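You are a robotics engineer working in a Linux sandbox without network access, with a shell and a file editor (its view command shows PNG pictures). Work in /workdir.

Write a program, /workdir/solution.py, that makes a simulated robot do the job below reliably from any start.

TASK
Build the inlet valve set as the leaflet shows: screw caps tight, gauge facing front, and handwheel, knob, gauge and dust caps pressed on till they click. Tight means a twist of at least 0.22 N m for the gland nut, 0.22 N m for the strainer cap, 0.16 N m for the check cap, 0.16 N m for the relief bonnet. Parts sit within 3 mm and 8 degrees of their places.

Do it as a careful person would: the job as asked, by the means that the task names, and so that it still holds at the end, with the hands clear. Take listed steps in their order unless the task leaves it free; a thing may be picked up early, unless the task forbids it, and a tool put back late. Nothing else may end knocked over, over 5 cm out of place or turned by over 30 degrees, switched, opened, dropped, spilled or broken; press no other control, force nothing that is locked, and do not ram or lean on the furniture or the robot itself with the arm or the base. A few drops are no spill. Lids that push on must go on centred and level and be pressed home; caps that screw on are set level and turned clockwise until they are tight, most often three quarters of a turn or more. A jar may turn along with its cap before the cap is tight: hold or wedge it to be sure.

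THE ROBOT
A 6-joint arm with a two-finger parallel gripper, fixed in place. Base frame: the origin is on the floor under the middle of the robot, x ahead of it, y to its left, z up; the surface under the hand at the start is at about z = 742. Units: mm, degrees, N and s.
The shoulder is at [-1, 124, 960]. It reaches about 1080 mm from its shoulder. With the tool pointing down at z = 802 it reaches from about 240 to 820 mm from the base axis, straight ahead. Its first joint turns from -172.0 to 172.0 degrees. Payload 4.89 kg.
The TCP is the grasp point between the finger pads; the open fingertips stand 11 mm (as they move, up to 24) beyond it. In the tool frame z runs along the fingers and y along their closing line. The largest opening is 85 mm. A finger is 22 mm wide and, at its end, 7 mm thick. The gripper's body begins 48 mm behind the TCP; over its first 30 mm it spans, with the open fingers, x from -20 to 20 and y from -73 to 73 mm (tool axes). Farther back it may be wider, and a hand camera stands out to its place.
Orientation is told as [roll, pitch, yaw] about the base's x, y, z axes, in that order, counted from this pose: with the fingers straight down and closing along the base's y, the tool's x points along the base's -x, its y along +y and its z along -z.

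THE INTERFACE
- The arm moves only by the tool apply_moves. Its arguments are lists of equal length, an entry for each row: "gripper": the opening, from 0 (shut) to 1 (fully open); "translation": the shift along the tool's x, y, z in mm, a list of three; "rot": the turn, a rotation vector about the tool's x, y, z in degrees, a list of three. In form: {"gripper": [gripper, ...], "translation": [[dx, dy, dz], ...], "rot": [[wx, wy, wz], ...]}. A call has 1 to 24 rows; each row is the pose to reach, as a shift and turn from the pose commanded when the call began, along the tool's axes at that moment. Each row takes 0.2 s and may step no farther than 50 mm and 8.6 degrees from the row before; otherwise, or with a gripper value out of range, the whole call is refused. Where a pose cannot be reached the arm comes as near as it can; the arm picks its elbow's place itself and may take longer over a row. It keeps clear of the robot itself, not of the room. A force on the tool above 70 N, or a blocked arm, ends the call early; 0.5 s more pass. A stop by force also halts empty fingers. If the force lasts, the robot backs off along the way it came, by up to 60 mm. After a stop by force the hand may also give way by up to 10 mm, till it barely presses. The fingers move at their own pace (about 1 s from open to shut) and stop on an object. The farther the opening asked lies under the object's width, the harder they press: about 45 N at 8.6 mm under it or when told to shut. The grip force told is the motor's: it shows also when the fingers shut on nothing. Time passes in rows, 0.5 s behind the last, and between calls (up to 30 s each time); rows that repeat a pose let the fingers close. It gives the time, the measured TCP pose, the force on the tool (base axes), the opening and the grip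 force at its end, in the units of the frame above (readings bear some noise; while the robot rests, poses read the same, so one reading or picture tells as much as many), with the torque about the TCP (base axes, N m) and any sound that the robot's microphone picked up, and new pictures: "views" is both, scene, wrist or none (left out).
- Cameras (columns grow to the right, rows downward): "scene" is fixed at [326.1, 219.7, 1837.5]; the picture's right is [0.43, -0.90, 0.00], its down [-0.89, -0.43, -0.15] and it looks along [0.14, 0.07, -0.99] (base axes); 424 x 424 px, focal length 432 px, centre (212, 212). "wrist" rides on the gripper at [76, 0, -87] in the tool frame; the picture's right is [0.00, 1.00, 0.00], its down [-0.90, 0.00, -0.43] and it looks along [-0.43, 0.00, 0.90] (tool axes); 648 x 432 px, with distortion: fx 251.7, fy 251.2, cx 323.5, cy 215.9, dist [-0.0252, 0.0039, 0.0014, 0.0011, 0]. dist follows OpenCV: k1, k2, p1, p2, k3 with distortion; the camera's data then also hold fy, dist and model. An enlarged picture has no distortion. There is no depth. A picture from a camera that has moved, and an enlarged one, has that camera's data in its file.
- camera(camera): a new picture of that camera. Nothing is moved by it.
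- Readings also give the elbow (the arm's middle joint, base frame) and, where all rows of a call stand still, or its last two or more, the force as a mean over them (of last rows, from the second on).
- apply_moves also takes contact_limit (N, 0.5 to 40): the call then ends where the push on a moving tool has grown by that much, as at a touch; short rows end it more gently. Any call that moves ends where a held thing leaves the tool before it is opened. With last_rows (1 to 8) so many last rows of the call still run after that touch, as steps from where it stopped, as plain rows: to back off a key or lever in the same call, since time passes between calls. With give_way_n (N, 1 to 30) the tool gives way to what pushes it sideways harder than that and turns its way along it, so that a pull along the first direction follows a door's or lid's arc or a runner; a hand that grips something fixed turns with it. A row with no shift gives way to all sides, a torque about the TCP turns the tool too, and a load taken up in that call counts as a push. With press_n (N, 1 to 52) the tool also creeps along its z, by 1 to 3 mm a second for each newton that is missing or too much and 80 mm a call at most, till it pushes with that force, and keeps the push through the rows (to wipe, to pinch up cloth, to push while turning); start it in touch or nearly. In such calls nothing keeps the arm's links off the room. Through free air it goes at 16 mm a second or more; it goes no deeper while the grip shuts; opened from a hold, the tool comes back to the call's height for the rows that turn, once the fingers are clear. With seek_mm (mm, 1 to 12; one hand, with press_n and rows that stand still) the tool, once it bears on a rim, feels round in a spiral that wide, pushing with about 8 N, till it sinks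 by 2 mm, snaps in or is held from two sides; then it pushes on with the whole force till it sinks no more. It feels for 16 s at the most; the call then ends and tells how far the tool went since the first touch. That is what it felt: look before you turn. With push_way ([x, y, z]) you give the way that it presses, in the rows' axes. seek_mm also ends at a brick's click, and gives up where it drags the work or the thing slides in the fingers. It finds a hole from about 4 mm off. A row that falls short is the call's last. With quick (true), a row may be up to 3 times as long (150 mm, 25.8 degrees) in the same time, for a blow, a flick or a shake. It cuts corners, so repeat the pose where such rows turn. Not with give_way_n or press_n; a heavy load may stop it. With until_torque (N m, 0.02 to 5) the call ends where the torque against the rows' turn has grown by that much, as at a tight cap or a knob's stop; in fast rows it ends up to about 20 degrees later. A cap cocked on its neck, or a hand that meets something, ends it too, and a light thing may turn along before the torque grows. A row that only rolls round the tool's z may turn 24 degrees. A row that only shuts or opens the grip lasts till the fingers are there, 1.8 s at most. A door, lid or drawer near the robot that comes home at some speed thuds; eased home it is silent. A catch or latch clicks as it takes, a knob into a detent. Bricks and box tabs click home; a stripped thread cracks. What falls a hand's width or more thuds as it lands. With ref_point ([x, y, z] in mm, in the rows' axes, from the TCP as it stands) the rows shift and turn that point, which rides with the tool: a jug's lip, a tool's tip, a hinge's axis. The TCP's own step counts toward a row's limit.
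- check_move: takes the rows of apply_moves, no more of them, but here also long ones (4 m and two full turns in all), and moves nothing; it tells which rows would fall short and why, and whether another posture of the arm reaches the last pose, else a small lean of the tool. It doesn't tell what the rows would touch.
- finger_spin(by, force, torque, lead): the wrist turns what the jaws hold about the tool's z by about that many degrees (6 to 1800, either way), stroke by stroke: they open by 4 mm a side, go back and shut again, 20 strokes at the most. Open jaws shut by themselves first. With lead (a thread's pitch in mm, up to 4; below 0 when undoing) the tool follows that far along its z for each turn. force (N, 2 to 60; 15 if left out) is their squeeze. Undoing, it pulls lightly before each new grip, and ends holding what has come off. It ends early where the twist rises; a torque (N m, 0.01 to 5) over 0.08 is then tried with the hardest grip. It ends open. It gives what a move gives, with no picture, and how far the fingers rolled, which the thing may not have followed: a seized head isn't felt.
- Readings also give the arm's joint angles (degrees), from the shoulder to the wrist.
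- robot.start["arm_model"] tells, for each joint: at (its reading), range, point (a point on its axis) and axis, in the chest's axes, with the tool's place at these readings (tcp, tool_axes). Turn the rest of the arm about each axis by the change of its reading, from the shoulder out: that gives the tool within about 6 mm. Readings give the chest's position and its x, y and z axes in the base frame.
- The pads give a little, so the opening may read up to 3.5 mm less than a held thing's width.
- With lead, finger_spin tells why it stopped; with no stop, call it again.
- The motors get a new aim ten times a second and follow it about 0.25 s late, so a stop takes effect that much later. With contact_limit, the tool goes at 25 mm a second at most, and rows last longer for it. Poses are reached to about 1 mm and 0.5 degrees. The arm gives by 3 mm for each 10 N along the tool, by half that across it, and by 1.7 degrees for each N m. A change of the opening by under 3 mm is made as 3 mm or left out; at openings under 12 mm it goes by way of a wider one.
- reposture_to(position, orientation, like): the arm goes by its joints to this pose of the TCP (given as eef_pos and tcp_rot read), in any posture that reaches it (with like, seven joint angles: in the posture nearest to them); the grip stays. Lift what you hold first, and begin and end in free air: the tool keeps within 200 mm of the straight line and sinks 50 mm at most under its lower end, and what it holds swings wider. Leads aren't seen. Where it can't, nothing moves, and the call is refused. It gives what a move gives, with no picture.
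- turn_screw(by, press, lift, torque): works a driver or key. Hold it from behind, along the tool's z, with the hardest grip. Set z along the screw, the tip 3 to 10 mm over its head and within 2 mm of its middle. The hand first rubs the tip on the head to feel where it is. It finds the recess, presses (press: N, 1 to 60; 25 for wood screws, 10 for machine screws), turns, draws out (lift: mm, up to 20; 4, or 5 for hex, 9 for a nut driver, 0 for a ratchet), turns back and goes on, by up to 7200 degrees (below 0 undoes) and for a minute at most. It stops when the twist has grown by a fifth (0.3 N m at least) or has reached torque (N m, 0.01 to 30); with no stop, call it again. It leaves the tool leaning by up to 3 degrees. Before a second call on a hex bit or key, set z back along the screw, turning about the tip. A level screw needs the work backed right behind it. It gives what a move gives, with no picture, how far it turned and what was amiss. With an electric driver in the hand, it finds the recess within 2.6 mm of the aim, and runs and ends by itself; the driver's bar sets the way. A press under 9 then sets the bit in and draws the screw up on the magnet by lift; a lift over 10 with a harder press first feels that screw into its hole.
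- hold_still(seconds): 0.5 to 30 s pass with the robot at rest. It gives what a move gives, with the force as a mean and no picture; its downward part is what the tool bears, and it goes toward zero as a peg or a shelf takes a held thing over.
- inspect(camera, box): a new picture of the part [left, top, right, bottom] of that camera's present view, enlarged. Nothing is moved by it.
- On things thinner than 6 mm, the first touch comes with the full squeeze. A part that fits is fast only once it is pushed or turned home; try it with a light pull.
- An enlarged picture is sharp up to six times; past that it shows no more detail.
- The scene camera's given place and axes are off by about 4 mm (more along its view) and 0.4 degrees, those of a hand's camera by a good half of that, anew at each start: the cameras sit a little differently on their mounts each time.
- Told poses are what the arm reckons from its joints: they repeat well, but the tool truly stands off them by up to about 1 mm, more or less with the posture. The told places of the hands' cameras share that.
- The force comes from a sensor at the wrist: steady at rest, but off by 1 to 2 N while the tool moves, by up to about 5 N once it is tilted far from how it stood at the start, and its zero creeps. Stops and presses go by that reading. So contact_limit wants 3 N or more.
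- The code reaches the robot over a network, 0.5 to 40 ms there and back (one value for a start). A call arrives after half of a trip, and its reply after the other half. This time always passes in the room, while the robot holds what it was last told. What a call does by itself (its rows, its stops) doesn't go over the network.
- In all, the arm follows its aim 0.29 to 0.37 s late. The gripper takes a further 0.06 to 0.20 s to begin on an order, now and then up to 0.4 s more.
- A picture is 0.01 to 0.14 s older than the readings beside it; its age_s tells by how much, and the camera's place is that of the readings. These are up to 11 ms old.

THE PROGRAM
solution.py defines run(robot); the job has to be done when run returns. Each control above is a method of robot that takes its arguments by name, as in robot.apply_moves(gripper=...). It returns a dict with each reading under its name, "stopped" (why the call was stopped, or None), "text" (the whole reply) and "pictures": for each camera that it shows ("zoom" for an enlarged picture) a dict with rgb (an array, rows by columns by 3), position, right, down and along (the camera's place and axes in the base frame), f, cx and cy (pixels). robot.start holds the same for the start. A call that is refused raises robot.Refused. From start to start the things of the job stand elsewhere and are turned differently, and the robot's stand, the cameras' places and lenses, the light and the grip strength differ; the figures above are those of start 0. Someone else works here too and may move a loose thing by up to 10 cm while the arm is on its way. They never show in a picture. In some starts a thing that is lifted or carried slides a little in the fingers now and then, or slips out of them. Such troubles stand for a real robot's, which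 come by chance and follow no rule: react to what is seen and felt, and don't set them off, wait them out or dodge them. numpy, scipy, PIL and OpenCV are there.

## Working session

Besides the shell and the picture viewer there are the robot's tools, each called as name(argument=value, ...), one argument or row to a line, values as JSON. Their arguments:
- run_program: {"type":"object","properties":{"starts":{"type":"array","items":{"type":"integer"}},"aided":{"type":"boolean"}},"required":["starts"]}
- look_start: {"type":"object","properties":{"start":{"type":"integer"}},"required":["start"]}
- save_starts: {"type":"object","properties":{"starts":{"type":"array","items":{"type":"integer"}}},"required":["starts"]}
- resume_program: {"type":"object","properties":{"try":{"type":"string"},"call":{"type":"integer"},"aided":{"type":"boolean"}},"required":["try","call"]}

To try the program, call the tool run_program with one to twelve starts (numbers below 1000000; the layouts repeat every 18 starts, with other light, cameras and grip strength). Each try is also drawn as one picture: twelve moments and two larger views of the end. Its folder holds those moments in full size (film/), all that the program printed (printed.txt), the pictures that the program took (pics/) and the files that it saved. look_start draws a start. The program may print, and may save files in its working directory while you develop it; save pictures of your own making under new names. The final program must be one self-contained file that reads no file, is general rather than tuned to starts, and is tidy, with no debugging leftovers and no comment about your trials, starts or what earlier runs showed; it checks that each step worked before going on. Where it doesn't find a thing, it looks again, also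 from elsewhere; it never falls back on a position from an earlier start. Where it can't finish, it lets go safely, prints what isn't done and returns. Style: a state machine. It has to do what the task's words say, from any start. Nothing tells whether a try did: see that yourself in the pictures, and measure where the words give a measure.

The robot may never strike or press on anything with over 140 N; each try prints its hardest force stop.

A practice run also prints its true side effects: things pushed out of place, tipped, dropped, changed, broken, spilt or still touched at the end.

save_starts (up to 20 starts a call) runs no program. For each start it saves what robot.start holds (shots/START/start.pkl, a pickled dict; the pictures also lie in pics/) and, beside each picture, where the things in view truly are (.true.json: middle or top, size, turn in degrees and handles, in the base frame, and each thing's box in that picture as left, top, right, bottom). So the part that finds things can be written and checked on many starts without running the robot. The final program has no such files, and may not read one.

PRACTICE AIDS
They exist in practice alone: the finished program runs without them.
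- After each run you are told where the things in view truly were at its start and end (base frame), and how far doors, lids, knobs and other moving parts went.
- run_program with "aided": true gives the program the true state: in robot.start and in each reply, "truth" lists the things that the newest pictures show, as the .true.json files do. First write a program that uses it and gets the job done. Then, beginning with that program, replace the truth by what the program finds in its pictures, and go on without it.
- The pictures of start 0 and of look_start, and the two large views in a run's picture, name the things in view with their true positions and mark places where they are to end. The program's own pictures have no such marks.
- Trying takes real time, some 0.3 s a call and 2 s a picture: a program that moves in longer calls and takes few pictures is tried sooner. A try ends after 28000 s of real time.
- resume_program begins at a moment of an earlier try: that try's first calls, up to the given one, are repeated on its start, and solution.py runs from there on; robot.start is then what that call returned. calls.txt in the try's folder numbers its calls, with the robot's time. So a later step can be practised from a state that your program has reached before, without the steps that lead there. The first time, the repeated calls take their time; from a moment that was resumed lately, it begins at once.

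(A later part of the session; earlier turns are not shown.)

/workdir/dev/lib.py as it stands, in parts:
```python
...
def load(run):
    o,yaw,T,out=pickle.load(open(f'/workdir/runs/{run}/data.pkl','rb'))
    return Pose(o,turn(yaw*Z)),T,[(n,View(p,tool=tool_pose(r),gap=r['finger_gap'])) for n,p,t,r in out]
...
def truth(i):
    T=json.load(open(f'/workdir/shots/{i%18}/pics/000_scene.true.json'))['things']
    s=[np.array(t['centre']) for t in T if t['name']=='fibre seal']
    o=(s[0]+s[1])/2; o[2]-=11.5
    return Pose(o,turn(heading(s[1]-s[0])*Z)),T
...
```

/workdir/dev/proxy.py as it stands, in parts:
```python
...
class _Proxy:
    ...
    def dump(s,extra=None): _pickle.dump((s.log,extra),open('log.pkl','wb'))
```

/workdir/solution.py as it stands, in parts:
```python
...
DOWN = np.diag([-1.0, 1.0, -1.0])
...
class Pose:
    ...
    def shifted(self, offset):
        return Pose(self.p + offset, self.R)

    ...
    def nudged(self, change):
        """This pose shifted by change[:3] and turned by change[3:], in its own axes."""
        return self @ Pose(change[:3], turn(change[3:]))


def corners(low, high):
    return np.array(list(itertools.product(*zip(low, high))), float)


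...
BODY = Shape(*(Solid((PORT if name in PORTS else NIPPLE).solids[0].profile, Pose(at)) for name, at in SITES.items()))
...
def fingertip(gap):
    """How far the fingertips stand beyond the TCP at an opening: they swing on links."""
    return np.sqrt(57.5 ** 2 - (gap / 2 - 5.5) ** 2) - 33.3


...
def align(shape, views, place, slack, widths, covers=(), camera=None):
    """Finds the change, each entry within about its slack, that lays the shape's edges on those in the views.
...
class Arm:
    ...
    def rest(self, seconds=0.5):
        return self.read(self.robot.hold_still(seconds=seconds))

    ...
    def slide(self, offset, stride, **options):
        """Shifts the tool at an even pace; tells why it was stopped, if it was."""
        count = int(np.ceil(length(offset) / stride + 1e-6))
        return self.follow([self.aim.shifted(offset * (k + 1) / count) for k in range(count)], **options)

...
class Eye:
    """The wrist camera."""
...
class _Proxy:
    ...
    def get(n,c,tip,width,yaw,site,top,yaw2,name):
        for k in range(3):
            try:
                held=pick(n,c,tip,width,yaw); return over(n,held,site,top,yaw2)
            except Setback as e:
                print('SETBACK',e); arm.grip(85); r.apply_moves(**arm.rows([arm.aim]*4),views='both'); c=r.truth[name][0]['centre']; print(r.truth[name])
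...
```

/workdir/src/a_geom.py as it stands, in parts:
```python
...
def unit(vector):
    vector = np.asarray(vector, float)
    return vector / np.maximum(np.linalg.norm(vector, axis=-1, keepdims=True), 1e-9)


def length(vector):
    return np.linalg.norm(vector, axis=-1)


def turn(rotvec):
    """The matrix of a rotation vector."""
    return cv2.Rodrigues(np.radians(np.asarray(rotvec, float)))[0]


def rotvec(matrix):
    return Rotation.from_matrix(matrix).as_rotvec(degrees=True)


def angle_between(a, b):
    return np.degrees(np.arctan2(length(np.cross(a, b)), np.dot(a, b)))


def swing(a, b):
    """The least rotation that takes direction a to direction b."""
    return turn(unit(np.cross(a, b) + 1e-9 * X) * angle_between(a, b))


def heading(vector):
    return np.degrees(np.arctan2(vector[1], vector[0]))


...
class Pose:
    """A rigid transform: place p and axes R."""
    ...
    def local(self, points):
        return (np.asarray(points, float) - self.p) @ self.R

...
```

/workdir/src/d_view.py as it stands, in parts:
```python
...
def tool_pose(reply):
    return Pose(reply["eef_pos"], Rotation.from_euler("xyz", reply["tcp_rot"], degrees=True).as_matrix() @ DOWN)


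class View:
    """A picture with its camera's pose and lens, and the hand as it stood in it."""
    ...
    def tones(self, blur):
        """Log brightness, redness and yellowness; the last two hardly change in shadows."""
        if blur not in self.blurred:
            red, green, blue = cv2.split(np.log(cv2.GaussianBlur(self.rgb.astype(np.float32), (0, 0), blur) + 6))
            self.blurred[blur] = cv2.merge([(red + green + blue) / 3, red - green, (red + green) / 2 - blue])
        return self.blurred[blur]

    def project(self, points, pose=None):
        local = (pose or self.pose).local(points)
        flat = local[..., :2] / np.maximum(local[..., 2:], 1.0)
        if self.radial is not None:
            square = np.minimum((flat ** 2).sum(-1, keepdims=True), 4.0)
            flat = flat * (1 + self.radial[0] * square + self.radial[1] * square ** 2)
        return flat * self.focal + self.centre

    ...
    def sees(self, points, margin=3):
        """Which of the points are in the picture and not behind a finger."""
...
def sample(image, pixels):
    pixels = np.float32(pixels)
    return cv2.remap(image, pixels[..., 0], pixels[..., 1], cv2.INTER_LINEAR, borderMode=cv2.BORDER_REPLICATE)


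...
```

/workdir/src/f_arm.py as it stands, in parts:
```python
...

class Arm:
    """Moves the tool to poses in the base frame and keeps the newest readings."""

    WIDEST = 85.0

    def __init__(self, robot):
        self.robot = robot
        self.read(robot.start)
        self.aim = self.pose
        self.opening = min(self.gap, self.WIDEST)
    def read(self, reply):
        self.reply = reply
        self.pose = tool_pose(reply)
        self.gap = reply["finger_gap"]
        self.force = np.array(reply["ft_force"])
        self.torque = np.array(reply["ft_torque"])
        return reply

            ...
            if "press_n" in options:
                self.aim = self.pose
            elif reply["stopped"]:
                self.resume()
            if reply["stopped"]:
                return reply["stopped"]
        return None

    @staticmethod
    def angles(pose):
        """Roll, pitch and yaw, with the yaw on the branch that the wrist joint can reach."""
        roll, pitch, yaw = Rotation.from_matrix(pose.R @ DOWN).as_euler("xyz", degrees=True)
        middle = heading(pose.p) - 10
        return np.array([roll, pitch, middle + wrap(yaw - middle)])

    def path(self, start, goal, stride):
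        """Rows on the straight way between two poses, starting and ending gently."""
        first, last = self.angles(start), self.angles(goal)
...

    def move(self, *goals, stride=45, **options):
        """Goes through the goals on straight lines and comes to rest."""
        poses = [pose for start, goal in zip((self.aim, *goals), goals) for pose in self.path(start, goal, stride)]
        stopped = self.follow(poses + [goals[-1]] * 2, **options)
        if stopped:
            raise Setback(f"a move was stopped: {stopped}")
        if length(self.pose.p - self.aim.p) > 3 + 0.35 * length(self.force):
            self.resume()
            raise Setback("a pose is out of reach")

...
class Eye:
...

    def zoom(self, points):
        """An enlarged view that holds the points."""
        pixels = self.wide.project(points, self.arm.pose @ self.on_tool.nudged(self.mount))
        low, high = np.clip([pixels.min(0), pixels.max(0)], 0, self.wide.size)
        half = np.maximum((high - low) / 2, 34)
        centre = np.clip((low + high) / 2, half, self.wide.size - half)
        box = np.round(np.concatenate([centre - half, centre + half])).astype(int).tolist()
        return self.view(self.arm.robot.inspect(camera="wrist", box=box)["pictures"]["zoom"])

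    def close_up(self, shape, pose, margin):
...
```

View /tmp/m.png

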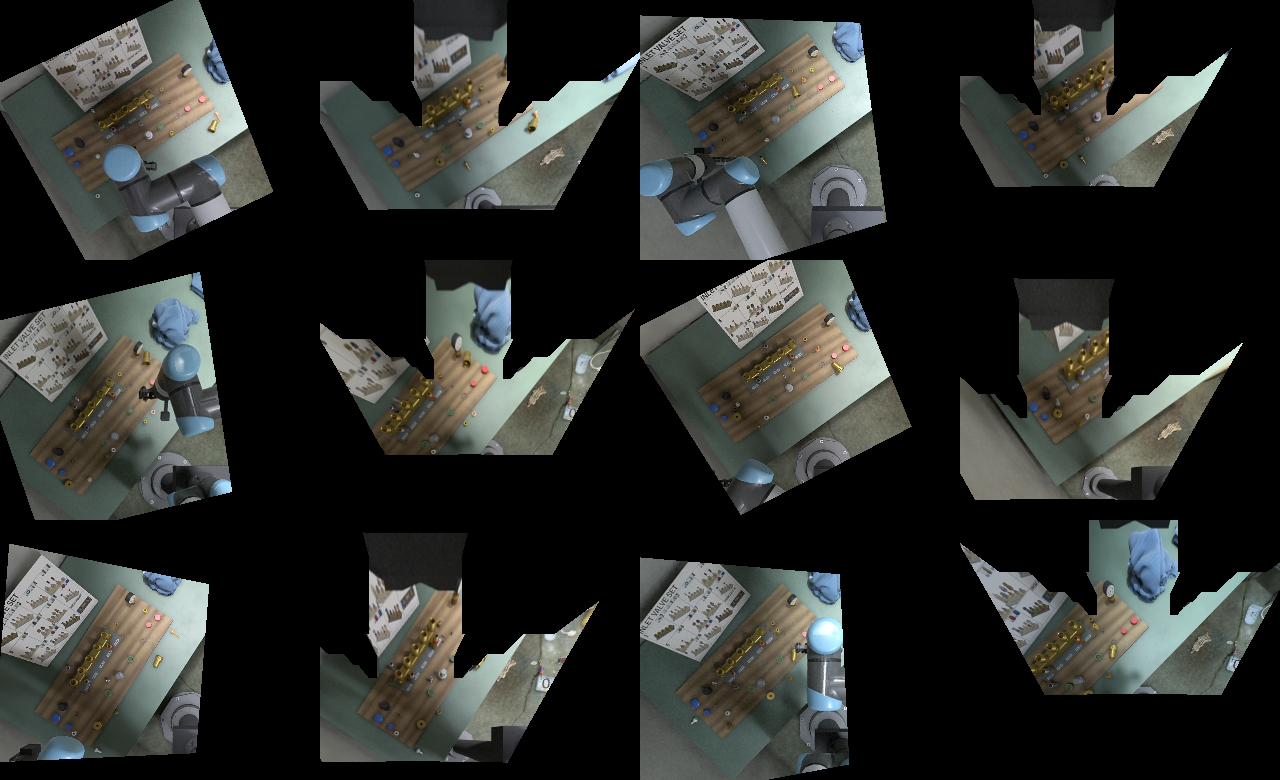

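```bash
cd /workdir && cat > src/e_find.py <<'E'
# ----------------------------------------------------------------------------- finding things

BOARD = np.array([[-380.0, -70], [380, 260]])
BENCH_HEIGHT = 750.0


def grid(low, high, step):
    return np.stack(np.meshgrid(*(np.arange(a, b + 1e-6, step) for a, b in zip(low, high)), indexing="ij"), -1)


def within(points, low, high):
    return ((points >= low) & (points <= high)).all(-1)


def find_board(views, step=5.0):
    """The pose of the wooden rectangle that best matches the views, and how well it does (up to 1)."""
    cells = grid((-500, -1200, BENCH_HEIGHT), (1400, 1200, BENCH_HEIGHT), step)[:, :, 0]
    wood = np.zeros(cells.shape[:2], np.float32)
    for view in views:
        redness, seen = sample(view.tones(1.0), view.project(cells))[..., 1], view.sees(cells)
        middling, high = np.percentile(view.tones(1.0)[..., 1], (40, 96))
        wood = np.maximum(wood, np.float32(seen * np.clip(3 * (redness - middling) / (high - middling) - 0.7, 0, 1)))
    half = (BOARD[1] - BOARD[0]) / 2
    patch = grid((-460, -460, 0), (460, 460, 0), step)[:, :, 0]

    def match(yaw):
        axes = turn(yaw * Z)
        outside = (np.abs(patch @ axes)[..., :2] - half).max(-1)
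        template = np.float32(np.clip(-outside / step, -1, 1) * (outside < 40))
        scores = cv2.filter2D(wood, -1, template, borderType=cv2.BORDER_CONSTANT) / (outside < 0).sum()
        middle = cells[np.unravel_index(scores.argmax(), scores.shape)]
        if axes[:, 1] @ middle < 0:
            axes = turn(180 * Z) @ axes
        return scores.max(), yaw, Pose(middle - axes[:, :2] @ BOARD.mean(0), axes)

    rough = max(map(match, np.arange(0, 180, 6.0)))[1]
    score, _, pose = max(map(match, rough + np.arange(-4, 4.1, 0.5)))
    return pose, score


E
python3 - <<'E'
s=open('/workdir/src/f_arm.py').read()
a=s.index("    @staticmethod\n    def angles"); b=s.index("    def move(self")
s=s[:a]+s[b:]
s=s.replace("self.path(start, goal, stride)","path(start, goal, stride)")
s=s.replace('''class Arm:
''','''class Wrist:
    """How the arm's wrist stands for a place of the TCP and a direction of the fingers."""

    SHOULDER = np.array([60.0, 0, 960])

    def __init__(self, place, direction):
        self.direction = direction
        centre = place - 242 * direction
        self.radius = length((centre - self.SHOULDER)[:2])
        side = turn((heading(centre - self.SHOULDER) - np.degrees(np.arcsin(min(134 / self.radius, 1)))) * Z) @ Y
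        self.inward = unit(np.cross(side, direction))
        self.housings = centre + np.array([0 * Z, 100 * self.inward, 100 * self.inward - 134 * side])
        self.stretch = length(self.housings[2] - self.SHOULDER)

    def spin(self, axes):
        """The last joint's angle for these axes of the tool."""
        return np.degrees(np.arctan2(-axes[:, 1] @ self.inward, axes[:, 0] @ self.inward))

    def axes(self, spin):
        return np.column_stack([self.inward, np.cross(self.direction, self.inward), self.direction]) @ turn(spin * Z)


def spin_of(tool):
    return Wrist(tool.p, tool.axis).spin(tool.R)


def reachable(tool):
    wrist = Wrist(tool.p, tool.axis)
    return wrist.radius > 265 and wrist.stretch < 790 and abs(wrist.spin(tool.R)) < 168


def between(start, goal, shares):
    """Tool poses on the straight way between two, turning the way that the last joint allows."""
    first, last = spin_of(start), spin_of(goal)
    lean = rotvec(swing(start.axis, goal.axis))
    places = [start.p + share * (goal.p - start.p) for share in shares]
    return [Pose(place, Wrist(place, turn(share * lean) @ start.axis).axes(first + share * (last - first)))
            for place, share in zip(places, shares)]


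def path(start, goal, stride):
    """Rows between two tool poses that start and end gently."""
    turning = abs(spin_of(goal) - spin_of(start)) + abs(heading(goal.p) - heading(start.p))
    count = int(1.5 * max(length(goal.p - start.p) / stride, (turning + angle_between(start.axis, goal.axis)) / 8)) + 1
    shares = np.arange(1, count + 1) / count
    return between(start, goal, shares ** 2 * (3 - 2 * shares))


class Arm:
''')
s=s.replace('''    def zoom(self, points):''','''    def enlarged(self, box):
        return self.arm.robot.inspect(camera="wrist", box=[int(side) for side in box])["pictures"]["zoom"]

    def panorama(self):
        """All that shows ahead of the fingers, pieced together from enlarged pictures."""
        tiles = [self.enlarged((left, top, left + 232, top + 155)) for top in (0, 140) for left in (0, 208, 416)]
        whole = dict(tiles[0], rgb=np.zeros((810, 1800, 3), np.uint8))
        for tile in tiles:
            scale = whole["f"] / tile["f"]
            shift = [whole[centre] - 0.5 - scale * (tile[centre] - 0.5) for centre in ("cx", "cy")]
            cv2.warpAffine(tile["rgb"], np.column_stack([scale * np.eye(2), shift]), whole["rgb"].shape[1::-1],
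                           whole["rgb"], borderMode=cv2.BORDER_TRANSPARENT)
        return self.view(whole)

    def zoom(self, points):''')
s=s.replace('''        box = np.round(np.concatenate([centre - half, centre + half])).astype(int).tolist()
        return self.view(self.arm.robot.inspect(camera="wrist", box=box)["pictures"]["zoom"])
''','''        return self.view(self.enlarged(np.round([*(centre - half), *(centre + half)])))
''')
open('/workdir/src/f_arm.py','w').write(s)
E
cat > /tmp/c.py <<'E'
from dev.lib import *
for i in range(18):
    s=pickle.load(open(f'shots/{i}/start.pkl','rb')); B,T=truth(i); t=time.time()
    P,sc=find_board([View(s['pictures']['scene']),View(s['pictures']['wrist'],tool=tool_pose(s))])
    print(i,B.local(P([0,155,0]))-[0,155,0],rotvec(B.R.T@P.R)[2].round(1),round(sc,2),round(time.time()-t,1),end=' | ')
print()
for run in ('006_start0',):
    o,yaw,T,out=pickle.load(open(f'/workdir/runs/{run}/data.pkl','rb'))
    print([(round(spin_of(tool_pose(r))-r['joint angles'][-1],1),round(angle_between(tool_pose(r).axis,-Z))) for n,p,t,r in out[::3]])
D=pickle.load(open('runs/005_start1/close.pkl','rb')); print({k:v for k,v in D[0][2].items() if k!='rgb'})
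E
./py /tmp/c.py
```

```text
0 [ 3.3  -0.72 -4.5 ] -0.0 0.9 0.5 | 1 [ 6.17 -5.77  4.5 ] 0.4 0.89 0.4 | 2 [-1.57  3.82 -4.5 ] -0.2 0.91 0.4 | 3 [-3.39 -4.64  6.5 ] -0.1 0.89 0.4 | 4 [2.4  1.51 4.5 ] 0.3 0.88 0.4 | 5 [-3.57 -0.55  1.5 ] 0.1 0.89 0.4 | 6 [ 1.53  4.16 -0.5 ] -0.2 0.89 0.4 | 7 [-3.7  -0.73 -6.5 ] 0.4 0.91 0.4 | 8 [-3.57 -3.47  7.5 ] -0.3 0.9 0.4 | 9 [-3.19 -1.95 -0.5 ] 0.1 0.9 0.4 | 10 [-9.3  8.3 -7.5] 0.6 0.89 0.4 | 11 [ 1.91  7.29 -1.5 ] -0.8 0.88 0.4 | 12 [ 4.75  4.22 -1.5 ] 0.1 0.91 0.4 | 13 [-0.87  4.98 -0.5 ] 0.8 0.87 0.4 | 14 [ 7.99  3.69 -5.5 ] -0.1 0.88 0.4 | 15 [-4.6  -7.64 -8.5 ] 0.9 0.88 0.4 | 16 [ 8.22 -4.86 -2.5 ] 0.3 0.91 0.4 | 17 [ 4.8  6.9 -5.5] -0.2 0.87 0.4 | 
[(np.float64(0.0), 8), (np.float64(0.0), 8), (np.float64(0.0), 8), (np.float64(0.0), 8), (np.float64(0.0), 8), (np.float64(0.0), 8), (np.float64(-0.0), 0), (np.float64(-0.0), 0), (np.float64(0.1), 0), (np.float64(-0.1), 0), (np.float64(0.0), 0), (np.float64(0.0), 0)]
{'position': array([319.3, 464.2, 957.8]), 'right': array([-0.6,  0.8,  0. ]), 'down': array([0.72, 0.54, 0.43]), 'along': array([ 0.35,  0.26, -0.9 ]), 'f': 1387.9, 'cx': 322.1, 'cy': 884.9, 'age_s': 0.077}
```

```bash
cd /workdir && df -h . | tail -1 && cat > dev/exp3.py <<'E'
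def run(robot):
    r=_Proxy(robot); notes=[]
    try: go(r,notes)
    finally: r.dump(notes)
def go(r,notes):
    T=r.start['truth']; s=[np.array(t['centre']) for t in T if t['name']=='fibre seal']
    BT=Pose((s[0]+s[1])/2-11.5*Z,turn(heading(s[1]-s[0])*Z))
    arm=Arm(r); eye=Eye(arm)
    def keep(kind,v,extra=None):
        d=dict(v.__dict__); d['rgb']=cv2.imencode('.png',v.rgb)[1]; d['blurred']={}
        for k in('told','pose','tool'): d[k]=(d[k].p,d[k].R)
        notes.append((kind,d,extra)); return v
    B,sc=find_board([View(r.start['pictures']['scene']),eye.view(r.start['pictures']['wrist'])])
    att=lambda yaw,tilt=0: B.R@turn((90+yaw)*Z)@turn(-tilt*Y)@DOWN
    body=B@Pose([0,155,0]); views=[]; arm.opening=24
    for px,dy,h in((0,0,150),(-100,0,75),(0,-85,75),(0,0,65),(0,85,75),(100,0,75)):
        R=att(dy); c=body([px,0,66]); arm.move(Pose(c-R[:,2]*h+R[:,0]*(-20),R)); w=160 if h==150 else 62 if px else 45
        views.append(keep('cal',eye.zoom(body(corners([px-w,-70 if px else -45,66],[px+w,30,66]))),(body.p,body.R)))
    body=BT@Pose([0,155,0])
    ch,sh=align(BODY,views,lambda c:body.nudged(c[:6]),[5,5,5,0,0,1,3,3,3,.3,.3,.3],(3,2,1.5,.8,.4,.2),camera=lambda c,v:v.told.nudged(c[6:]))
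    body=body.nudged(ch[:6]); eye.mount=ch[6:]
    arm.move(Pose(body([0,0,66+24+10]),att(0)))
    arm.slide(-20*Z,1,contact_limit=4); arm.rest()
    dz=arm.pose.p[2]-fingertip(arm.gap)-body([0,0,66])[2]
    arm.move(arm.aim.shifted(80*Z))
    body=body.shifted(dz*Z); eye.mount[:3]+=eye.on_tool.R.T@(-dz*Z); B=body@Pose([0,-155,0])
    print('cal',np.round(ch,2).tolist(),round(sh,2),round(dz,2),np.round(BT.local(B.p),1))
    arm.opening=0
    for x,y,yaw in((280,0,0),(0,-20,0),(-280,0,0),(-130,150,85),(130,150,-85)):
        g=Pose(B([x,y,330]),att(yaw)); print(reachable(g),round(Wrist(g.p,g.axis).stretch),end=' ')
        try: arm.move(g)
        except Setback as e: print(e)
        keep('survey',eye.panorama(),(B.p,B.R))
    things=[t for n,ts in r.truth.items() for t in ts if n not in('valve body','valve kit board','fibre seal','dust cap') and max(t['size'])<100]+[t for t in T if t['name']=='fibre seal']
    caps={B.local(t['centre'])[0]>0:t for l in r.log for t in l[3].get('truth') or [] if t['name']=='dust cap'}; things+=list(caps.values())
    print(list(r.truth))
    notes.append(('things',None,things))
    for t in sorted(things,key=lambda t:-B.local(t['centre'])[0]):
        c=np.array(t['centre']); q=B.local(c)
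        for dx in(55,-55):
            g=Pose(B([max(q[0],-370)+dx,q[1]+10,150]),att(0))
            try: arm.move(g)
            except Setback as e: print(e,t['name'],reachable(g))
            keep('close',eye.zoom(c+36*np.vstack([np.eye(3),-np.eye(3)])),(t,r.log[-1][3].get('truth')))
E
cat src/*.py dev/proxy.py dev/exp3.py > solution.py; python3 -m py_compile solution.py
```

```text
/dev/vda        252G  1.7G   80G   3% /
```

run_program(
  starts=[18,20,22,26,29,30,31,32,33,34],
  aided=true,
)

```text
start 18: the program ran to its end; ended at 133 s after 121 calls; force stops 0; side effects: none; picture: runs/011_start18/film.png
truly, at the start (base frame, mm): tap spindle middle [367.0, 259.0, 747.0], turned 106.0 degrees; strainer basket middle [570.0, 296.0, 767.0], turned -130.0 degrees; fibre seal middle [449.0, 363.0, 762.0], turned -56.0 degrees; fibre seal middle [561.0, 197.0, 762.0], turned -56.0 degrees; check poppet middle [415.0, 508.0, 767.0], turned -102.0 degrees; check spring middle [637.0, 530.0, 764.0], turned -78.0 degrees; relief piston middle [615.0, -91.0, 746.0], turned 83.0 degrees; relief spring middle [529.0, 145.0, 767.0], turned -175.0 degrees; spring collar middle [744.0, 194.0, 763.0], turned -56.0 degrees; gland nut middle [379.0, 392.0, 765.0], turned -17.0 degrees; tap handwheel middle [436.0, 650.0, 757.0], turned -56.0 degrees; strainer cap middle [476.0, 592.0, 769.0], turned -56.0 degrees; check cap middle [518.0, 257.0, 770.0], turned -55.0 degrees; relief bonnet middle [571.0, -65.0, 756.0], turned 126.0 degrees; test knob middle [698.0, -6.0, 758.0], turned -56.0 degrees; pressure gauge middle [823.0, 78.0, 793.0], turned -56.0 degrees
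truly, at the end (base frame, mm): seat bush middle [219.0, 510.0, 746.0], turned 3.0 degrees; tap spindle middle [367.0, 259.0, 747.0], turned 106.0 degrees; strainer basket middle [570.0, 296.0, 767.0], turned -130.0 degrees; fibre seal middle [449.0, 363.0, 762.0], turned -56.0 degrees; fibre seal middle [561.0, 197.0, 762.0], turned -56.0 degrees; check poppet middle [415.0, 508.0, 767.0], turned -102.0 degrees; check spring middle [637.0, 530.0, 764.0], turned -78.0 degrees; relief piston middle [615.0, -91.0, 746.0], turned 83.0 degrees; relief spring middle [529.0, 145.0, 767.0], turned -175.0 degrees; spring collar middle [744.0, 194.0, 763.0], turned -56.0 degrees; gland nut middle [379.0, 392.0, 765.0], turned -17.0 degrees; tap handwheel middle [436.0, 650.0, 757.0], turned -56.0 degrees; strainer cap middle [476.0, 592.0, 769.0], turned -56.0 degrees; check cap middle [518.0, 257.0, 770.0], turned -55.0 degrees; relief bonnet middle [571.0, -65.0, 756.0], turned 126.0 degrees; test knob middle [698.0, -6.0, 758.0], turned -56.0 degrees
cal [0.37, -0.51, 0.58, 0.0, 0.0, -0.04, 1.45, 0.04, 1.4, -0.16, -0.07, -0.15] 0.54 -1.78 [ 0.3 -0.5 -1.2]
True 607 True 530 True 594 True 676 True 681 ['strainer cap', 'relief bonnet', 'check spring', 'relief piston', 'tap spindle', 'spring collar', 'strainer basket', 'fibre seal', 'test knob', 'tap handwheel', 'relief spring', 'check poppet', 'gland nut', 'pressure gauge', 'check cap', 'seat bush']

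start 20: the program ran to its end; ended at 135 s after 122 calls; force stops 0; side effects: none; picture: runs/011_start20/film.png
truly, at the start (base frame, mm): seat bush middle [341.0, 452.0, 743.0], turned -120.0 degrees; tap spindle middle [339.0, 234.0, 761.0], turned -71.0 degrees; strainer basket middle [666.0, 202.0, 764.0], turned -161.0 degrees; fibre seal middle [452.0, 159.0, 758.0], turned -77.0 degrees; fibre seal middle [496.0, -36.0, 758.0], turned -77.0 degrees; check poppet middle [506.0, 341.0, 764.0], turned 92.0 degrees; relief piston middle [458.0, -108.0, 773.0], turned -52.0 degrees; relief spring middle [432.0, -163.0, 751.0], turned 33.0 degrees; spring collar middle [665.0, -106.0, 760.0], turned -77.0 degrees; gland nut middle [389.0, 131.0, 761.0], turned -46.0 degrees; tap handwheel middle [545.0, 431.0, 754.0], turned -77.0 degrees; strainer cap middle [560.0, 363.0, 765.0], turned -77.0 degrees; check cap middle [474.0, 62.0, 766.0], turned -77.0 degrees; relief bonnet middle [515.0, -94.0, 764.0], turned 163.0 degrees; test knob middle [549.0, -275.0, 755.0], turned -77.0 degrees; pressure gauge middle [696.0, -242.0, 789.0], turned -77.0 degrees
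truly, at the end (base frame, mm): seat bush middle [341.0, 452.0, 743.0], turned -120.0 degrees; tap spindle middle [339.0, 234.0, 761.0], turned -71.0 degrees; strainer basket middle [666.0, 202.0, 764.0], turned -161.0 degrees; fibre seal middle [452.0, 159.0, 758.0], turned -77.0 degrees; fibre seal middle [496.0, -36.0, 758.0], turned -77.0 degrees; check poppet middle [506.0, 341.0, 764.0], turned 92.0 degrees; check spring middle [475.0, 283.0, 761.0], turned -16.0 degrees; relief piston middle [458.0, -108.0, 773.0], turned -52.0 degrees; relief spring middle [432.0, -163.0, 751.0], turned 33.0 degrees; spring collar middle [665.0, -106.0, 760.0], turned -77.0 degrees; gland nut middle [389.0, 131.0, 761.0], turned -46.0 degrees; tap handwheel middle [545.0, 431.0, 754.0], turned -77.0 degrees; strainer cap middle [560.0, 363.0, 765.0], turned -77.0 degrees; check cap middle [474.0, 62.0, 766.0], turned -77.0 degrees; relief bonnet middle [515.0, -94.0, 764.0], turned 163.0 degrees; test knob middle [549.0, -275.0, 755.0], turned -77.0 degrees
cal [-0.01, 0.05, 0.65, 0.0, 0.0, -0.12, 1.55, 2.45, 0.54, -0.18, -0.08, -0.09] 0.59 -0.26 [-0.3  0.   0.4]
True 539 True 452 True 514 True 584 True 595 ['tap spindle', 'fibre seal', 'check poppet', 'relief piston', 'spring collar', 'pressure gauge', 'gland nut', 'relief bonnet', 'test knob', 'tap handwheel', 'strainer cap', 'seat bush', 'check cap', 'relief spring', 'strainer basket', 'check spring']

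start 22: the program ran to its end; ended at 128 s after 118 calls; force stops 0; side effects: none; picture: runs/011_start22/film.png
truly, at the start (base frame, mm): seat bush middle [361.0, 509.0, 757.0], turned -96.0 degrees; tap spindle middle [485.0, 515.0, 775.0], turned -36.0 degrees; strainer basket middle [550.0, 552.0, 766.0], turned 68.0 degrees; fibre seal middle [532.0, 389.0, 761.0], turned -53.0 degrees; fibre seal middle [651.0, 229.0, 761.0], turned -53.0 degrees; check poppet middle [531.0, 329.0, 766.0], turned -87.0 degrees; check spring middle [509.0, 473.0, 763.0], turned -169.0 degrees; relief piston middle [740.0, -46.0, 763.0], turned -166.0 degrees; relief spring middle [744.0, 197.0, 766.0], turned 161.0 degrees; spring collar middle [834.0, 234.0, 762.0], turned -53.0 degrees; gland nut middle [431.0, 370.0, 757.0], turned 18.0 degrees; tap handwheel middle [505.0, 675.0, 756.0], turned -53.0 degrees; strainer cap middle [547.0, 619.0, 768.0], turned -53.0 degrees; check cap middle [603.0, 289.0, 768.0], turned -134.0 degrees; relief bonnet middle [880.0, 61.0, 763.0], turned -53.0 degrees; test knob middle [798.0, 33.0, 757.0], turned -53.0 degrees
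truly, at the end (base frame, mm): tap spindle middle [485.0, 515.0, 775.0], turned -36.0 degrees; strainer basket middle [550.0, 552.0, 766.0], turned 68.0 degrees; fibre seal middle [532.0, 389.0, 761.0], turned -53.0 degrees; fibre seal middle [651.0, 229.0, 761.0], turned -53.0 degrees; check poppet middle [531.0, 329.0, 766.0], turned -87.0 degrees; check spring middle [509.0, 473.0, 763.0], turned -169.0 degrees; relief piston middle [740.0, -46.0, 763.0], turned -166.0 degrees; relief spring middle [744.0, 197.0, 766.0], turned 161.0 degrees; spring collar middle [834.0, 234.0, 762.0], turned -53.0 degrees; gland nut middle [431.0, 370.0, 757.0], turned 18.0 degrees; tap handwheel middle [505.0, 675.0, 756.0], turned -53.0 degrees; strainer cap middle [547.0, 619.0, 768.0], turned -53.0 degrees; check cap middle [603.0, 289.0, 768.0], turned -134.0 degrees; relief bonnet middle [880.0, 61.0, 763.0], turned -53.0 degrees; test knob middle [798.0, 33.0, 757.0], turned -53.0 degrees; pressure gauge middle [918.0, 122.0, 792.0], turned -53.0 degrees
cal [-0.07, -0.23, -1.68, 0.0, 0.0, 0.02, 3.72, 2.16, -1.82, 0.17, -0.08, 0.01] 0.57 1.17 [-0.  -0.2 -0.5]
True 692 True 600 True 643 True 745 True 765 ['check spring', 'fibre seal', 'strainer cap', 'strainer basket', 'seat bush', 'relief piston', 'gland nut', 'relief bonnet', 'spring collar', 'check poppet', 'tap spindle', 'check cap', 'relief spring', 'test knob', 'tap handwheel']

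start 26: the program ran to its end; ended at 137 s after 122 calls; force stops 0; side effects: none; picture: runs/011_start26/film.png
truly, at the start (base frame, mm): seat bush middle [261.0, 430.0, 752.0], turned -3.0 degrees; tap spindle middle [226.0, 664.0, 740.0], turned 176.0 degrees; strainer basket middle [622.0, 398.0, 761.0], turned -77.0 degrees; fibre seal middle [354.0, 341.0, 755.0], turned -53.0 degrees; fibre seal middle [475.0, 182.0, 755.0], turned -53.0 degrees; check poppet middle [129.0, 547.0, 749.0], turned 86.0 degrees; relief piston middle [425.0, 110.0, 758.0], turned -45.0 degrees; relief spring middle [625.0, 53.0, 760.0], turned -146.0 degrees; spring collar middle [658.0, 190.0, 757.0], turned -53.0 degrees; gland nut middle [179.0, 506.0, 758.0], turned 171.0 degrees; tap handwheel middle [324.0, 627.0, 751.0], turned -53.0 degrees; strainer cap middle [376.0, 552.0, 762.0], turned 8.0 degrees; check cap middle [414.0, 262.0, 763.0], turned -53.0 degrees; relief bonnet middle [388.0, 169.0, 756.0], turned -143.0 degrees; test knob middle [624.0, -12.0, 752.0], turned -53.0 degrees; pressure gauge middle [743.0, 79.0, 786.0], turned -53.0 degrees
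truly, at the end (base frame, mm): seat bush middle [261.0, 430.0, 752.0], turned -3.0 degrees; tap spindle middle [226.0, 664.0, 740.0], turned 176.0 degrees; strainer basket middle [622.0, 398.0, 761.0], turned -77.0 degrees; fibre seal middle [354.0, 341.0, 755.0], turned -53.0 degrees; fibre seal middle [475.0, 182.0, 755.0], turned -53.0 degrees; check poppet middle [129.0, 547.0, 749.0], turned 86.0 degrees; relief piston middle [425.0, 110.0, 758.0], turned -45.0 degrees; relief spring middle [625.0, 53.0, 760.0], turned -146.0 degrees; spring collar middle [658.0, 190.0, 757.0], turned -53.0 degrees; gland nut middle [179.0, 506.0, 758.0], turned 171.0 degrees; tap handwheel middle [324.0, 627.0, 751.0], turned -53.0 degrees; strainer cap middle [376.0, 552.0, 762.0], turned 8.0 degrees; check cap middle [414.0, 262.0, 763.0], turned -53.0 degrees; relief bonnet middle [388.0, 169.0, 756.0], turned -143.0 degrees; test knob middle [624.0, -12.0, 752.0], turned -53.0 degrees; pressure gauge middle [743.0, 79.0, 786.0], turned -53.0 degrees
cal [-0.72, -0.15, -3.79, 0.0, 0.0, 0.09, 0.65, 1.39, -4.26, 0.01, 0.14, 0.15] 0.58 3.68 [-0.5 -0.2 -0.1]
True 541 True 464 True 535 True 604 True 606 ['relief spring', 'gland nut', 'test knob', 'check cap', 'strainer cap', 'fibre seal', 'relief piston', 'spring collar', 'relief bonnet', 'seat bush', 'strainer basket', 'tap spindle', 'pressure gauge', 'check poppet', 'tap handwheel', 'check spring']

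start 29: the program ran to its end; ended at 127 s after 117 calls; force stops 0; side effects: none; picture: runs/011_start29/film.png
truly, at the start (base frame, mm): seat bush middle [363.0, 256.0, 743.0], turned -43.0 degrees; tap spindle middle [96.0, 476.0, 773.0], turned 138.0 degrees; strainer basket middle [357.0, 444.0, 764.0], turned 9.0 degrees; fibre seal middle [354.0, 365.0, 759.0], turned -36.0 degrees; fibre seal middle [516.0, 249.0, 759.0], turned -36.0 degrees; check poppet middle [271.0, 550.0, 764.0], turned -140.0 degrees; check spring middle [511.0, 517.0, 761.0], turned 153.0 degrees; relief piston middle [775.0, 20.0, 743.0], turned -122.0 degrees; relief spring middle [472.0, 254.0, 764.0], turned -85.0 degrees; spring collar middle [689.0, 309.0, 760.0], turned -36.0 degrees; gland nut middle [157.0, 448.0, 761.0], turned -124.0 degrees; tap handwheel middle [242.0, 630.0, 754.0], turned -36.0 degrees; strainer cap middle [299.0, 589.0, 766.0], turned -36.0 degrees; check cap middle [435.0, 307.0, 766.0], turned -36.0 degrees; relief bonnet middle [735.0, 261.0, 765.0], turned -59.0 degrees; test knob middle [717.0, 119.0, 755.0], turned -72.0 degrees
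truly, at the end (base frame, mm): seat bush middle [363.0, 256.0, 743.0], turned -43.0 degrees; tap spindle middle [96.0, 476.0, 773.0], turned 138.0 degrees; strainer basket middle [357.0, 444.0, 764.0], turned 9.0 degrees; fibre seal middle [354.0, 365.0, 759.0], turned -36.0 degrees; fibre seal middle [516.0, 249.0, 759.0], turned -36.0 degrees; check poppet middle [271.0, 550.0, 764.0], turned -140.0 degrees; check spring middle [511.0, 517.0, 761.0], turned 153.0 degrees; relief piston middle [775.0, 20.0, 743.0], turned -122.0 degrees; relief spring middle [472.0, 254.0, 764.0], turned -85.0 degrees; spring collar middle [689.0, 309.0, 760.0], turned -36.0 degrees; gland nut middle [157.0, 448.0, 761.0], turned -124.0 degrees; tap handwheel middle [242.0, 630.0, 754.0], turned -36.0 degrees; strainer cap middle [299.0, 589.0, 766.0], turned -36.0 degrees; check cap middle [435.0, 307.0, 766.0], turned -36.0 degrees; relief bonnet middle [735.0, 261.0, 765.0], turned -59.0 degrees; test knob middle [717.0, 119.0, 755.0], turned -72.0 degrees
cal [0.27, 0.62, -3.72, 0.0, 0.0, -0.23, -0.86, 2.27, -5.38, 0.16, -0.14, -0.22] 0.52 2.81 [-0.4  0.6 -0.9]
True 619 True 498 True 519 True 619 True 661 ['fibre seal', 'gland nut', 'tap handwheel', 'strainer cap', 'relief piston', 'check cap', 'tap spindle', 'check spring', 'strainer basket', 'relief bonnet', 'test knob', 'seat bush', 'check poppet', 'relief spring', 'spring collar']

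start 30: the program ran to its end; ended at 128 s after 117 calls; force stops 0; side effects: none; picture: runs/011_start30/film.png
truly, at the start (base frame, mm): seat bush middle [130.0, 616.0, 750.0], turned -4.0 degrees; tap spindle middle [234.0, 406.0, 756.0], turned -124.0 degrees; strainer basket middle [451.0, 637.0, 759.0], turned -49.0 degrees; fibre seal middle [328.0, 448.0, 754.0], turned -33.0 degrees; fibre seal middle [497.0, 340.0, 754.0], turned -33.0 degrees; check poppet middle [37.0, 502.0, 738.0], turned 143.0 degrees; check spring middle [391.0, 448.0, 756.0], turned 92.0 degrees; relief piston middle [625.0, 118.0, 738.0], turned 150.0 degrees; relief spring middle [734.0, 267.0, 759.0], turned -100.0 degrees; spring collar middle [666.0, 409.0, 755.0], turned -33.0 degrees; gland nut middle [173.0, 496.0, 756.0], turned -142.0 degrees; tap handwheel middle [203.0, 706.0, 749.0], turned -33.0 degrees; strainer cap middle [262.0, 669.0, 761.0], turned -33.0 degrees; check cap middle [413.0, 394.0, 761.0], turned -33.0 degrees; relief bonnet middle [484.0, 209.0, 748.0], turned -117.0 degrees; test knob middle [703.0, 207.0, 750.0], turned -33.0 degrees
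truly, at the end (base frame, mm): seat bush middle [130.0, 616.0, 750.0], turned -4.0 degrees; tap spindle middle [234.0, 406.0, 756.0], turned -124.0 degrees; strainer basket middle [451.0, 637.0, 759.0], turned -49.0 degrees; fibre seal middle [328.0, 448.0, 754.0], turned -33.0 degrees; fibre seal middle [497.0, 340.0, 754.0], turned -33.0 degrees; check poppet middle [37.0, 502.0, 738.0], turned 143.0 degrees; check spring middle [391.0, 448.0, 756.0], turned 92.0 degrees; relief piston middle [625.0, 118.0, 738.0], turned 150.0 degrees; relief spring middle [734.0, 267.0, 759.0], turned -100.0 degrees; spring collar middle [666.0, 409.0, 755.0], turned -33.0 degrees; gland nut middle [173.0, 496.0, 756.0], turned -142.0 degrees; tap handwheel middle [203.0, 706.0, 749.0], turned -33.0 degrees; strainer cap middle [262.0, 669.0, 761.0], turned -33.0 degrees; check cap middle [413.0, 394.0, 761.0], turned -33.0 degrees; relief bonnet middle [484.0, 209.0, 748.0], turned -117.0 degrees; test knob middle [703.0, 207.0, 750.0], turned -33.0 degrees
cal [0.38, -0.39, -2.3, 0.0, 0.0, -0.1, 0.51, 0.97, -2.24, 0.16, -0.07, 0.31] 0.57 1.29 [ 0.1 -0.4 -1. ]
True 630 True 527 True 565 True 662 True 690 ['relief piston', 'check cap', 'strainer basket', 'check poppet', 'seat bush', 'fibre seal', 'check spring', 'strainer cap', 'relief bonnet', 'test knob', 'tap spindle', 'tap handwheel', 'spring collar', 'gland nut', 'relief spring']
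a pose is out of reach check poppet True

start 31: the program ran to its end; ended at 132 s after 118 calls; force stops 0; side effects: none; picture: runs/011_start31/film.png
truly, at the start (base frame, mm): seat bush middle [342.0, 337.0, 764.0], turned 75.0 degrees; tap spindle middle [224.0, 501.0, 752.0], turned 20.0 degrees; strainer basket middle [631.0, 390.0, 773.0], turned 87.0 degrees; fibre seal middle [448.0, 245.0, 767.0], turned -59.0 degrees; fibre seal middle [550.0, 73.0, 767.0], turned -59.0 degrees; check poppet middle [341.0, 238.0, 761.0], turned 53.0 degrees; check spring middle [549.0, 219.0, 770.0], turned 31.0 degrees; relief piston middle [470.0, -17.0, 751.0], turned -66.0 degrees; relief spring middle [552.0, -105.0, 751.0], turned 122.0 degrees; spring collar middle [733.0, 60.0, 769.0], turned -59.0 degrees; gland nut middle [268.0, 374.0, 764.0], turned 84.0 degrees; tap handwheel middle [451.0, 532.0, 763.0], turned -59.0 degrees; strainer cap middle [487.0, 472.0, 774.0], turned -59.0 degrees; check cap middle [485.0, 168.0, 775.0], turned 86.0 degrees; relief bonnet middle [711.0, -9.0, 773.0], turned -145.0 degrees; test knob middle [676.0, -137.0, 764.0], turned -59.0 degrees
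truly, at the end (base frame, mm): seat bush middle [342.0, 337.0, 764.0], turned 75.0 degrees; tap spindle middle [224.0, 501.0, 752.0], turned 20.0 degrees; strainer basket middle [631.0, 390.0, 773.0], turned 87.0 degrees; fibre seal middle [448.0, 245.0, 767.0], turned -59.0 degrees; fibre seal middle [550.0, 73.0, 767.0], turned -59.0 degrees; check poppet middle [341.0, 238.0, 761.0], turned 53.0 degrees; check spring middle [549.0, 219.0, 770.0], turned 31.0 degrees; relief piston middle [470.0, -17.0, 751.0], turned -66.0 degrees; relief spring middle [552.0, -105.0, 751.0], turned 122.0 degrees; spring collar middle [733.0, 60.0, 769.0], turned -59.0 degrees; gland nut middle [268.0, 374.0, 764.0], turned 84.0 degrees; tap handwheel middle [451.0, 532.0, 763.0], turned -59.0 degrees; strainer cap middle [487.0, 472.0, 774.0], turned -59.0 degrees; check cap middle [485.0, 168.0, 775.0], turned 86.0 degrees; relief bonnet middle [711.0, -9.0, 773.0], turned -145.0 degrees; test knob middle [676.0, -137.0, 764.0], turned -59.0 degrees
cal [-0.01, 0.14, -2.43, 0.0, 0.0, 0.07, -0.21, -1.36, -5.68, -0.07, 0.04, 0.11] 0.59 2.52 [0.2 0.1 0.1]
True 599 True 492 True 528 True 617 True 647 ['gland nut', 'relief spring', 'relief bonnet', 'strainer cap', 'seat bush', 'strainer basket', 'check cap', 'tap spindle', 'check poppet', 'fibre seal', 'tap handwheel', 'test knob', 'relief piston', 'check spring', 'spring collar']

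start 32: the program ran to its end; ended at 128 s after 117 calls; force stops 0; side effects: none; picture: runs/011_start32/film.png
truly, at the start (base frame, mm): seat bush middle [276.0, 475.0, 750.0], turned 165.0 degrees; tap spindle middle [482.0, 481.0, 780.0], turned -84.0 degrees; strainer basket middle [637.0, 311.0, 771.0], turned -36.0 degrees; fibre seal middle [535.0, 341.0, 765.0], turned -49.0 degrees; fibre seal middle [666.0, 190.0, 765.0], turned -49.0 degrees; check poppet middle [445.0, 457.0, 771.0], turned 99.0 degrees; check spring middle [821.0, 360.0, 768.0], turned 72.0 degrees; relief piston middle [609.0, 75.0, 749.0], turned -50.0 degrees; relief spring middle [633.0, 154.0, 770.0], turned 127.0 degrees; spring collar middle [848.0, 210.0, 767.0], turned -49.0 degrees; gland nut middle [496.0, 283.0, 768.0], turned -102.0 degrees; tap handwheel middle [486.0, 624.0, 761.0], turned -49.0 degrees; strainer cap middle [532.0, 571.0, 772.0], turned -49.0 degrees; check cap middle [600.0, 266.0, 773.0], turned -49.0 degrees; relief bonnet middle [731.0, -17.0, 766.0], turned -19.0 degrees; test knob middle [828.0, 6.0, 762.0], turned -49.0 degrees
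truly, at the end (base frame, mm): seat bush middle [276.0, 475.0, 750.0], turned 165.0 degrees; tap spindle middle [482.0, 481.0, 780.0], turned -84.0 degrees; strainer basket middle [637.0, 311.0, 771.0], turned -36.0 degrees; fibre seal middle [535.0, 341.0, 765.0], turned -49.0 degrees; fibre seal middle [666.0, 190.0, 765.0], turned -49.0 degrees; check poppet middle [445.0, 457.0, 771.0], turned 99.0 degrees; check spring middle [821.0, 360.0, 768.0], turned 72.0 degrees; relief piston middle [609.0, 75.0, 749.0], turned -50.0 degrees; relief spring middle [633.0, 154.0, 770.0], turned 127.0 degrees; spring collar middle [848.0, 210.0, 767.0], turned -49.0 degrees; gland nut middle [496.0, 283.0, 768.0], turned -102.0 degrees; tap handwheel middle [486.0, 624.0, 761.0], turned -49.0 degrees; strainer cap middle [532.0, 571.0, 772.0], turned -49.0 degrees; check cap middle [600.0, 266.0, 773.0], turned -49.0 degrees; relief bonnet middle [732.0, -18.0, 766.0], turned -18.0 degrees; test knob middle [828.0, 6.0, 762.0], turned -49.0 degrees
cal [-0.45, -0.43, 1.29, 0.0, 0.0, 0.31, 0.77, -0.35, 0.97, -0.07, 0.03, 0.08] 0.5 -1.1 [ 0.4 -0.4  0.2]
True 715 True 593 True 602 True 719 True 767 ['check spring', 'tap handwheel', 'test knob', 'relief spring', 'fibre seal', 'gland nut', 'strainer cap', 'tap spindle', 'strainer basket', 'check cap', 'spring collar', 'relief bonnet', 'relief piston', 'seat bush', 'check poppet']

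start 33: the program ran to its end; ended at 127 s after 117 calls; force stops 0; side effects: none; picture: runs/011_start33/film.png
truly, at the start (base frame, mm): seat bush middle [248.0, 557.0, 754.0], turned -169.0 degrees; tap spindle middle [179.0, 540.0, 772.0], turned 176.0 degrees; strainer basket middle [375.0, 509.0, 763.0], turned 21.0 degrees; fibre seal middle [365.0, 440.0, 758.0], turned -44.0 degrees; fibre seal middle [508.0, 300.0, 758.0], turned -44.0 degrees; check poppet middle [204.0, 730.0, 744.0], turned -137.0 degrees; check spring middle [394.0, 621.0, 760.0], turned -44.0 degrees; relief piston middle [416.0, 253.0, 760.0], turned -175.0 degrees; relief spring middle [650.0, 309.0, 763.0], turned -130.0 degrees; spring collar middle [688.0, 334.0, 759.0], turned -44.0 degrees; gland nut middle [336.0, 347.0, 755.0], turned -2.0 degrees; tap handwheel middle [294.0, 719.0, 753.0], turned -44.0 degrees; strainer cap middle [358.0, 655.0, 765.0], turned -162.0 degrees; check cap middle [396.0, 392.0, 766.0], turned 113.0 degrees; relief bonnet middle [529.0, 231.0, 764.0], turned 170.0 degrees; test knob middle [683.0, 129.0, 754.0], turned -44.0 degrees
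truly, at the end (base frame, mm): seat bush middle [248.0, 557.0, 754.0], turned -169.0 degrees; tap spindle middle [179.0, 540.0, 772.0], turned 176.0 degrees; strainer basket middle [375.0, 509.0, 763.0], turned 21.0 degrees; fibre seal middle [365.0, 440.0, 758.0], turned -44.0 degrees; fibre seal middle [508.0, 300.0, 758.0], turned -44.0 degrees; check poppet middle [204.0, 730.0, 744.0], turned -137.0 degrees; check spring middle [394.0, 621.0, 760.0], turned -44.0 degrees; relief piston middle [416.0, 253.0, 760.0], turned -175.0 degrees; relief spring middle [650.0, 309.0, 763.0], turned -130.0 degrees; spring collar middle [688.0, 334.0, 759.0], turned -44.0 degrees; gland nut middle [336.0, 347.0, 755.0], turned -2.0 degrees; tap handwheel middle [294.0, 719.0, 753.0], turned -44.0 degrees; strainer cap middle [358.0, 655.0, 765.0], turned -162.0 degrees; check cap middle [396.0, 392.0, 766.0], turned 113.0 degrees; relief bonnet middle [529.0, 231.0, 764.0], turned 170.0 degrees; test knob middle [683.0, 129.0, 754.0], turned -44.0 degrees
cal [-0.77, -0.3, -0.45, 0.0, 0.0, 0.17, -0.71, -2.68, -3.12, 0.19, -0.15, -0.14] 0.55 0.04 [-0.3 -0.3 -0.4]
True 605 True 529 True 596 True 677 True 681 ['strainer basket', 'relief bonnet', 'relief spring', 'check cap', 'check poppet', 'fibre seal', 'tap handwheel', 'spring collar', 'test knob', 'gland nut', 'seat bush', 'check spring', 'tap spindle', 'strainer cap', 'relief piston']

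start 34: the program ran to its end; ended at 131 s after 117 calls; force stops 0; side effects: none; picture: runs/011_start34/film.png
truly, at the start (base frame, mm): seat bush middle [268.0, 464.0, 750.0], turned 142.0 degrees; tap spindle middle [325.0, 664.0, 780.0], turned 87.0 degrees; strainer basket middle [504.0, 691.0, 771.0], turned -18.0 degrees; fibre seal middle [419.0, 454.0, 766.0], turned -41.0 degrees; fibre seal middle [569.0, 322.0, 766.0], turned -41.0 degrees; check poppet middle [189.0, 645.0, 759.0], turned -117.0 degrees; check spring middle [462.0, 682.0, 768.0], turned -48.0 degrees; relief piston middle [466.0, 299.0, 768.0], turned 132.0 degrees; relief spring middle [726.0, 99.0, 771.0], turned -164.0 degrees; spring collar middle [747.0, 366.0, 767.0], turned -41.0 degrees; gland nut middle [226.0, 582.0, 768.0], turned 79.0 degrees; tap handwheel middle [333.0, 728.0, 761.0], turned -41.0 degrees; strainer cap middle [386.0, 682.0, 773.0], turned -41.0 degrees; check cap middle [504.0, 370.0, 773.0], turned -131.0 degrees; relief bonnet middle [565.0, 125.0, 760.0], turned 61.0 degrees; test knob middle [753.0, 161.0, 762.0], turned -41.0 degrees
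truly, at the end (base frame, mm): seat bush middle [268.0, 464.0, 750.0], turned 142.0 degrees; tap spindle middle [325.0, 664.0, 780.0], turned 87.0 degrees; strainer basket middle [504.0, 691.0, 771.0], turned -18.0 degrees; fibre seal middle [419.0, 454.0, 766.0], turned -41.0 degrees; fibre seal middle [569.0, 322.0, 766.0], turned -41.0 degrees; check poppet middle [189.0, 645.0, 759.0], turned -117.0 degrees; check spring middle [462.0, 682.0, 768.0], turned -48.0 degrees; relief piston middle [466.0, 299.0, 768.0], turned 132.0 degrees; relief spring middle [726.0, 99.0, 771.0], turned -164.0 degrees; spring collar middle [747.0, 366.0, 767.0], turned -41.0 degrees; gland nut middle [226.0, 582.0, 768.0], turned 79.0 degrees; tap handwheel middle [333.0, 728.0, 761.0], turned -41.0 degrees; strainer cap middle [386.0, 682.0, 773.0], turned -41.0 degrees; check cap middle [504.0, 370.0, 773.0], turned -131.0 degrees; relief bonnet middle [565.0, 125.0, 760.0], turned 61.0 degrees; test knob middle [753.0, 161.0, 762.0], turned -41.0 degrees
cal [-0.6, -0.43, -3.36, 0.0, 0.0, 0.07, 0.16, -1.35, -2.68, -0.28, -0.17, -0.1] 0.59 2.65 [-0.4 -0.4 -0.7]
True 670 True 577 True 619 True 718 True 739 ['strainer basket', 'check poppet', 'strainer cap', 'check spring', 'gland nut', 'check cap', 'test knob', 'tap handwheel', 'seat bush', 'tap spindle', 'relief spring', 'relief bonnet', 'fibre seal', 'spring collar', 'relief piston']
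```

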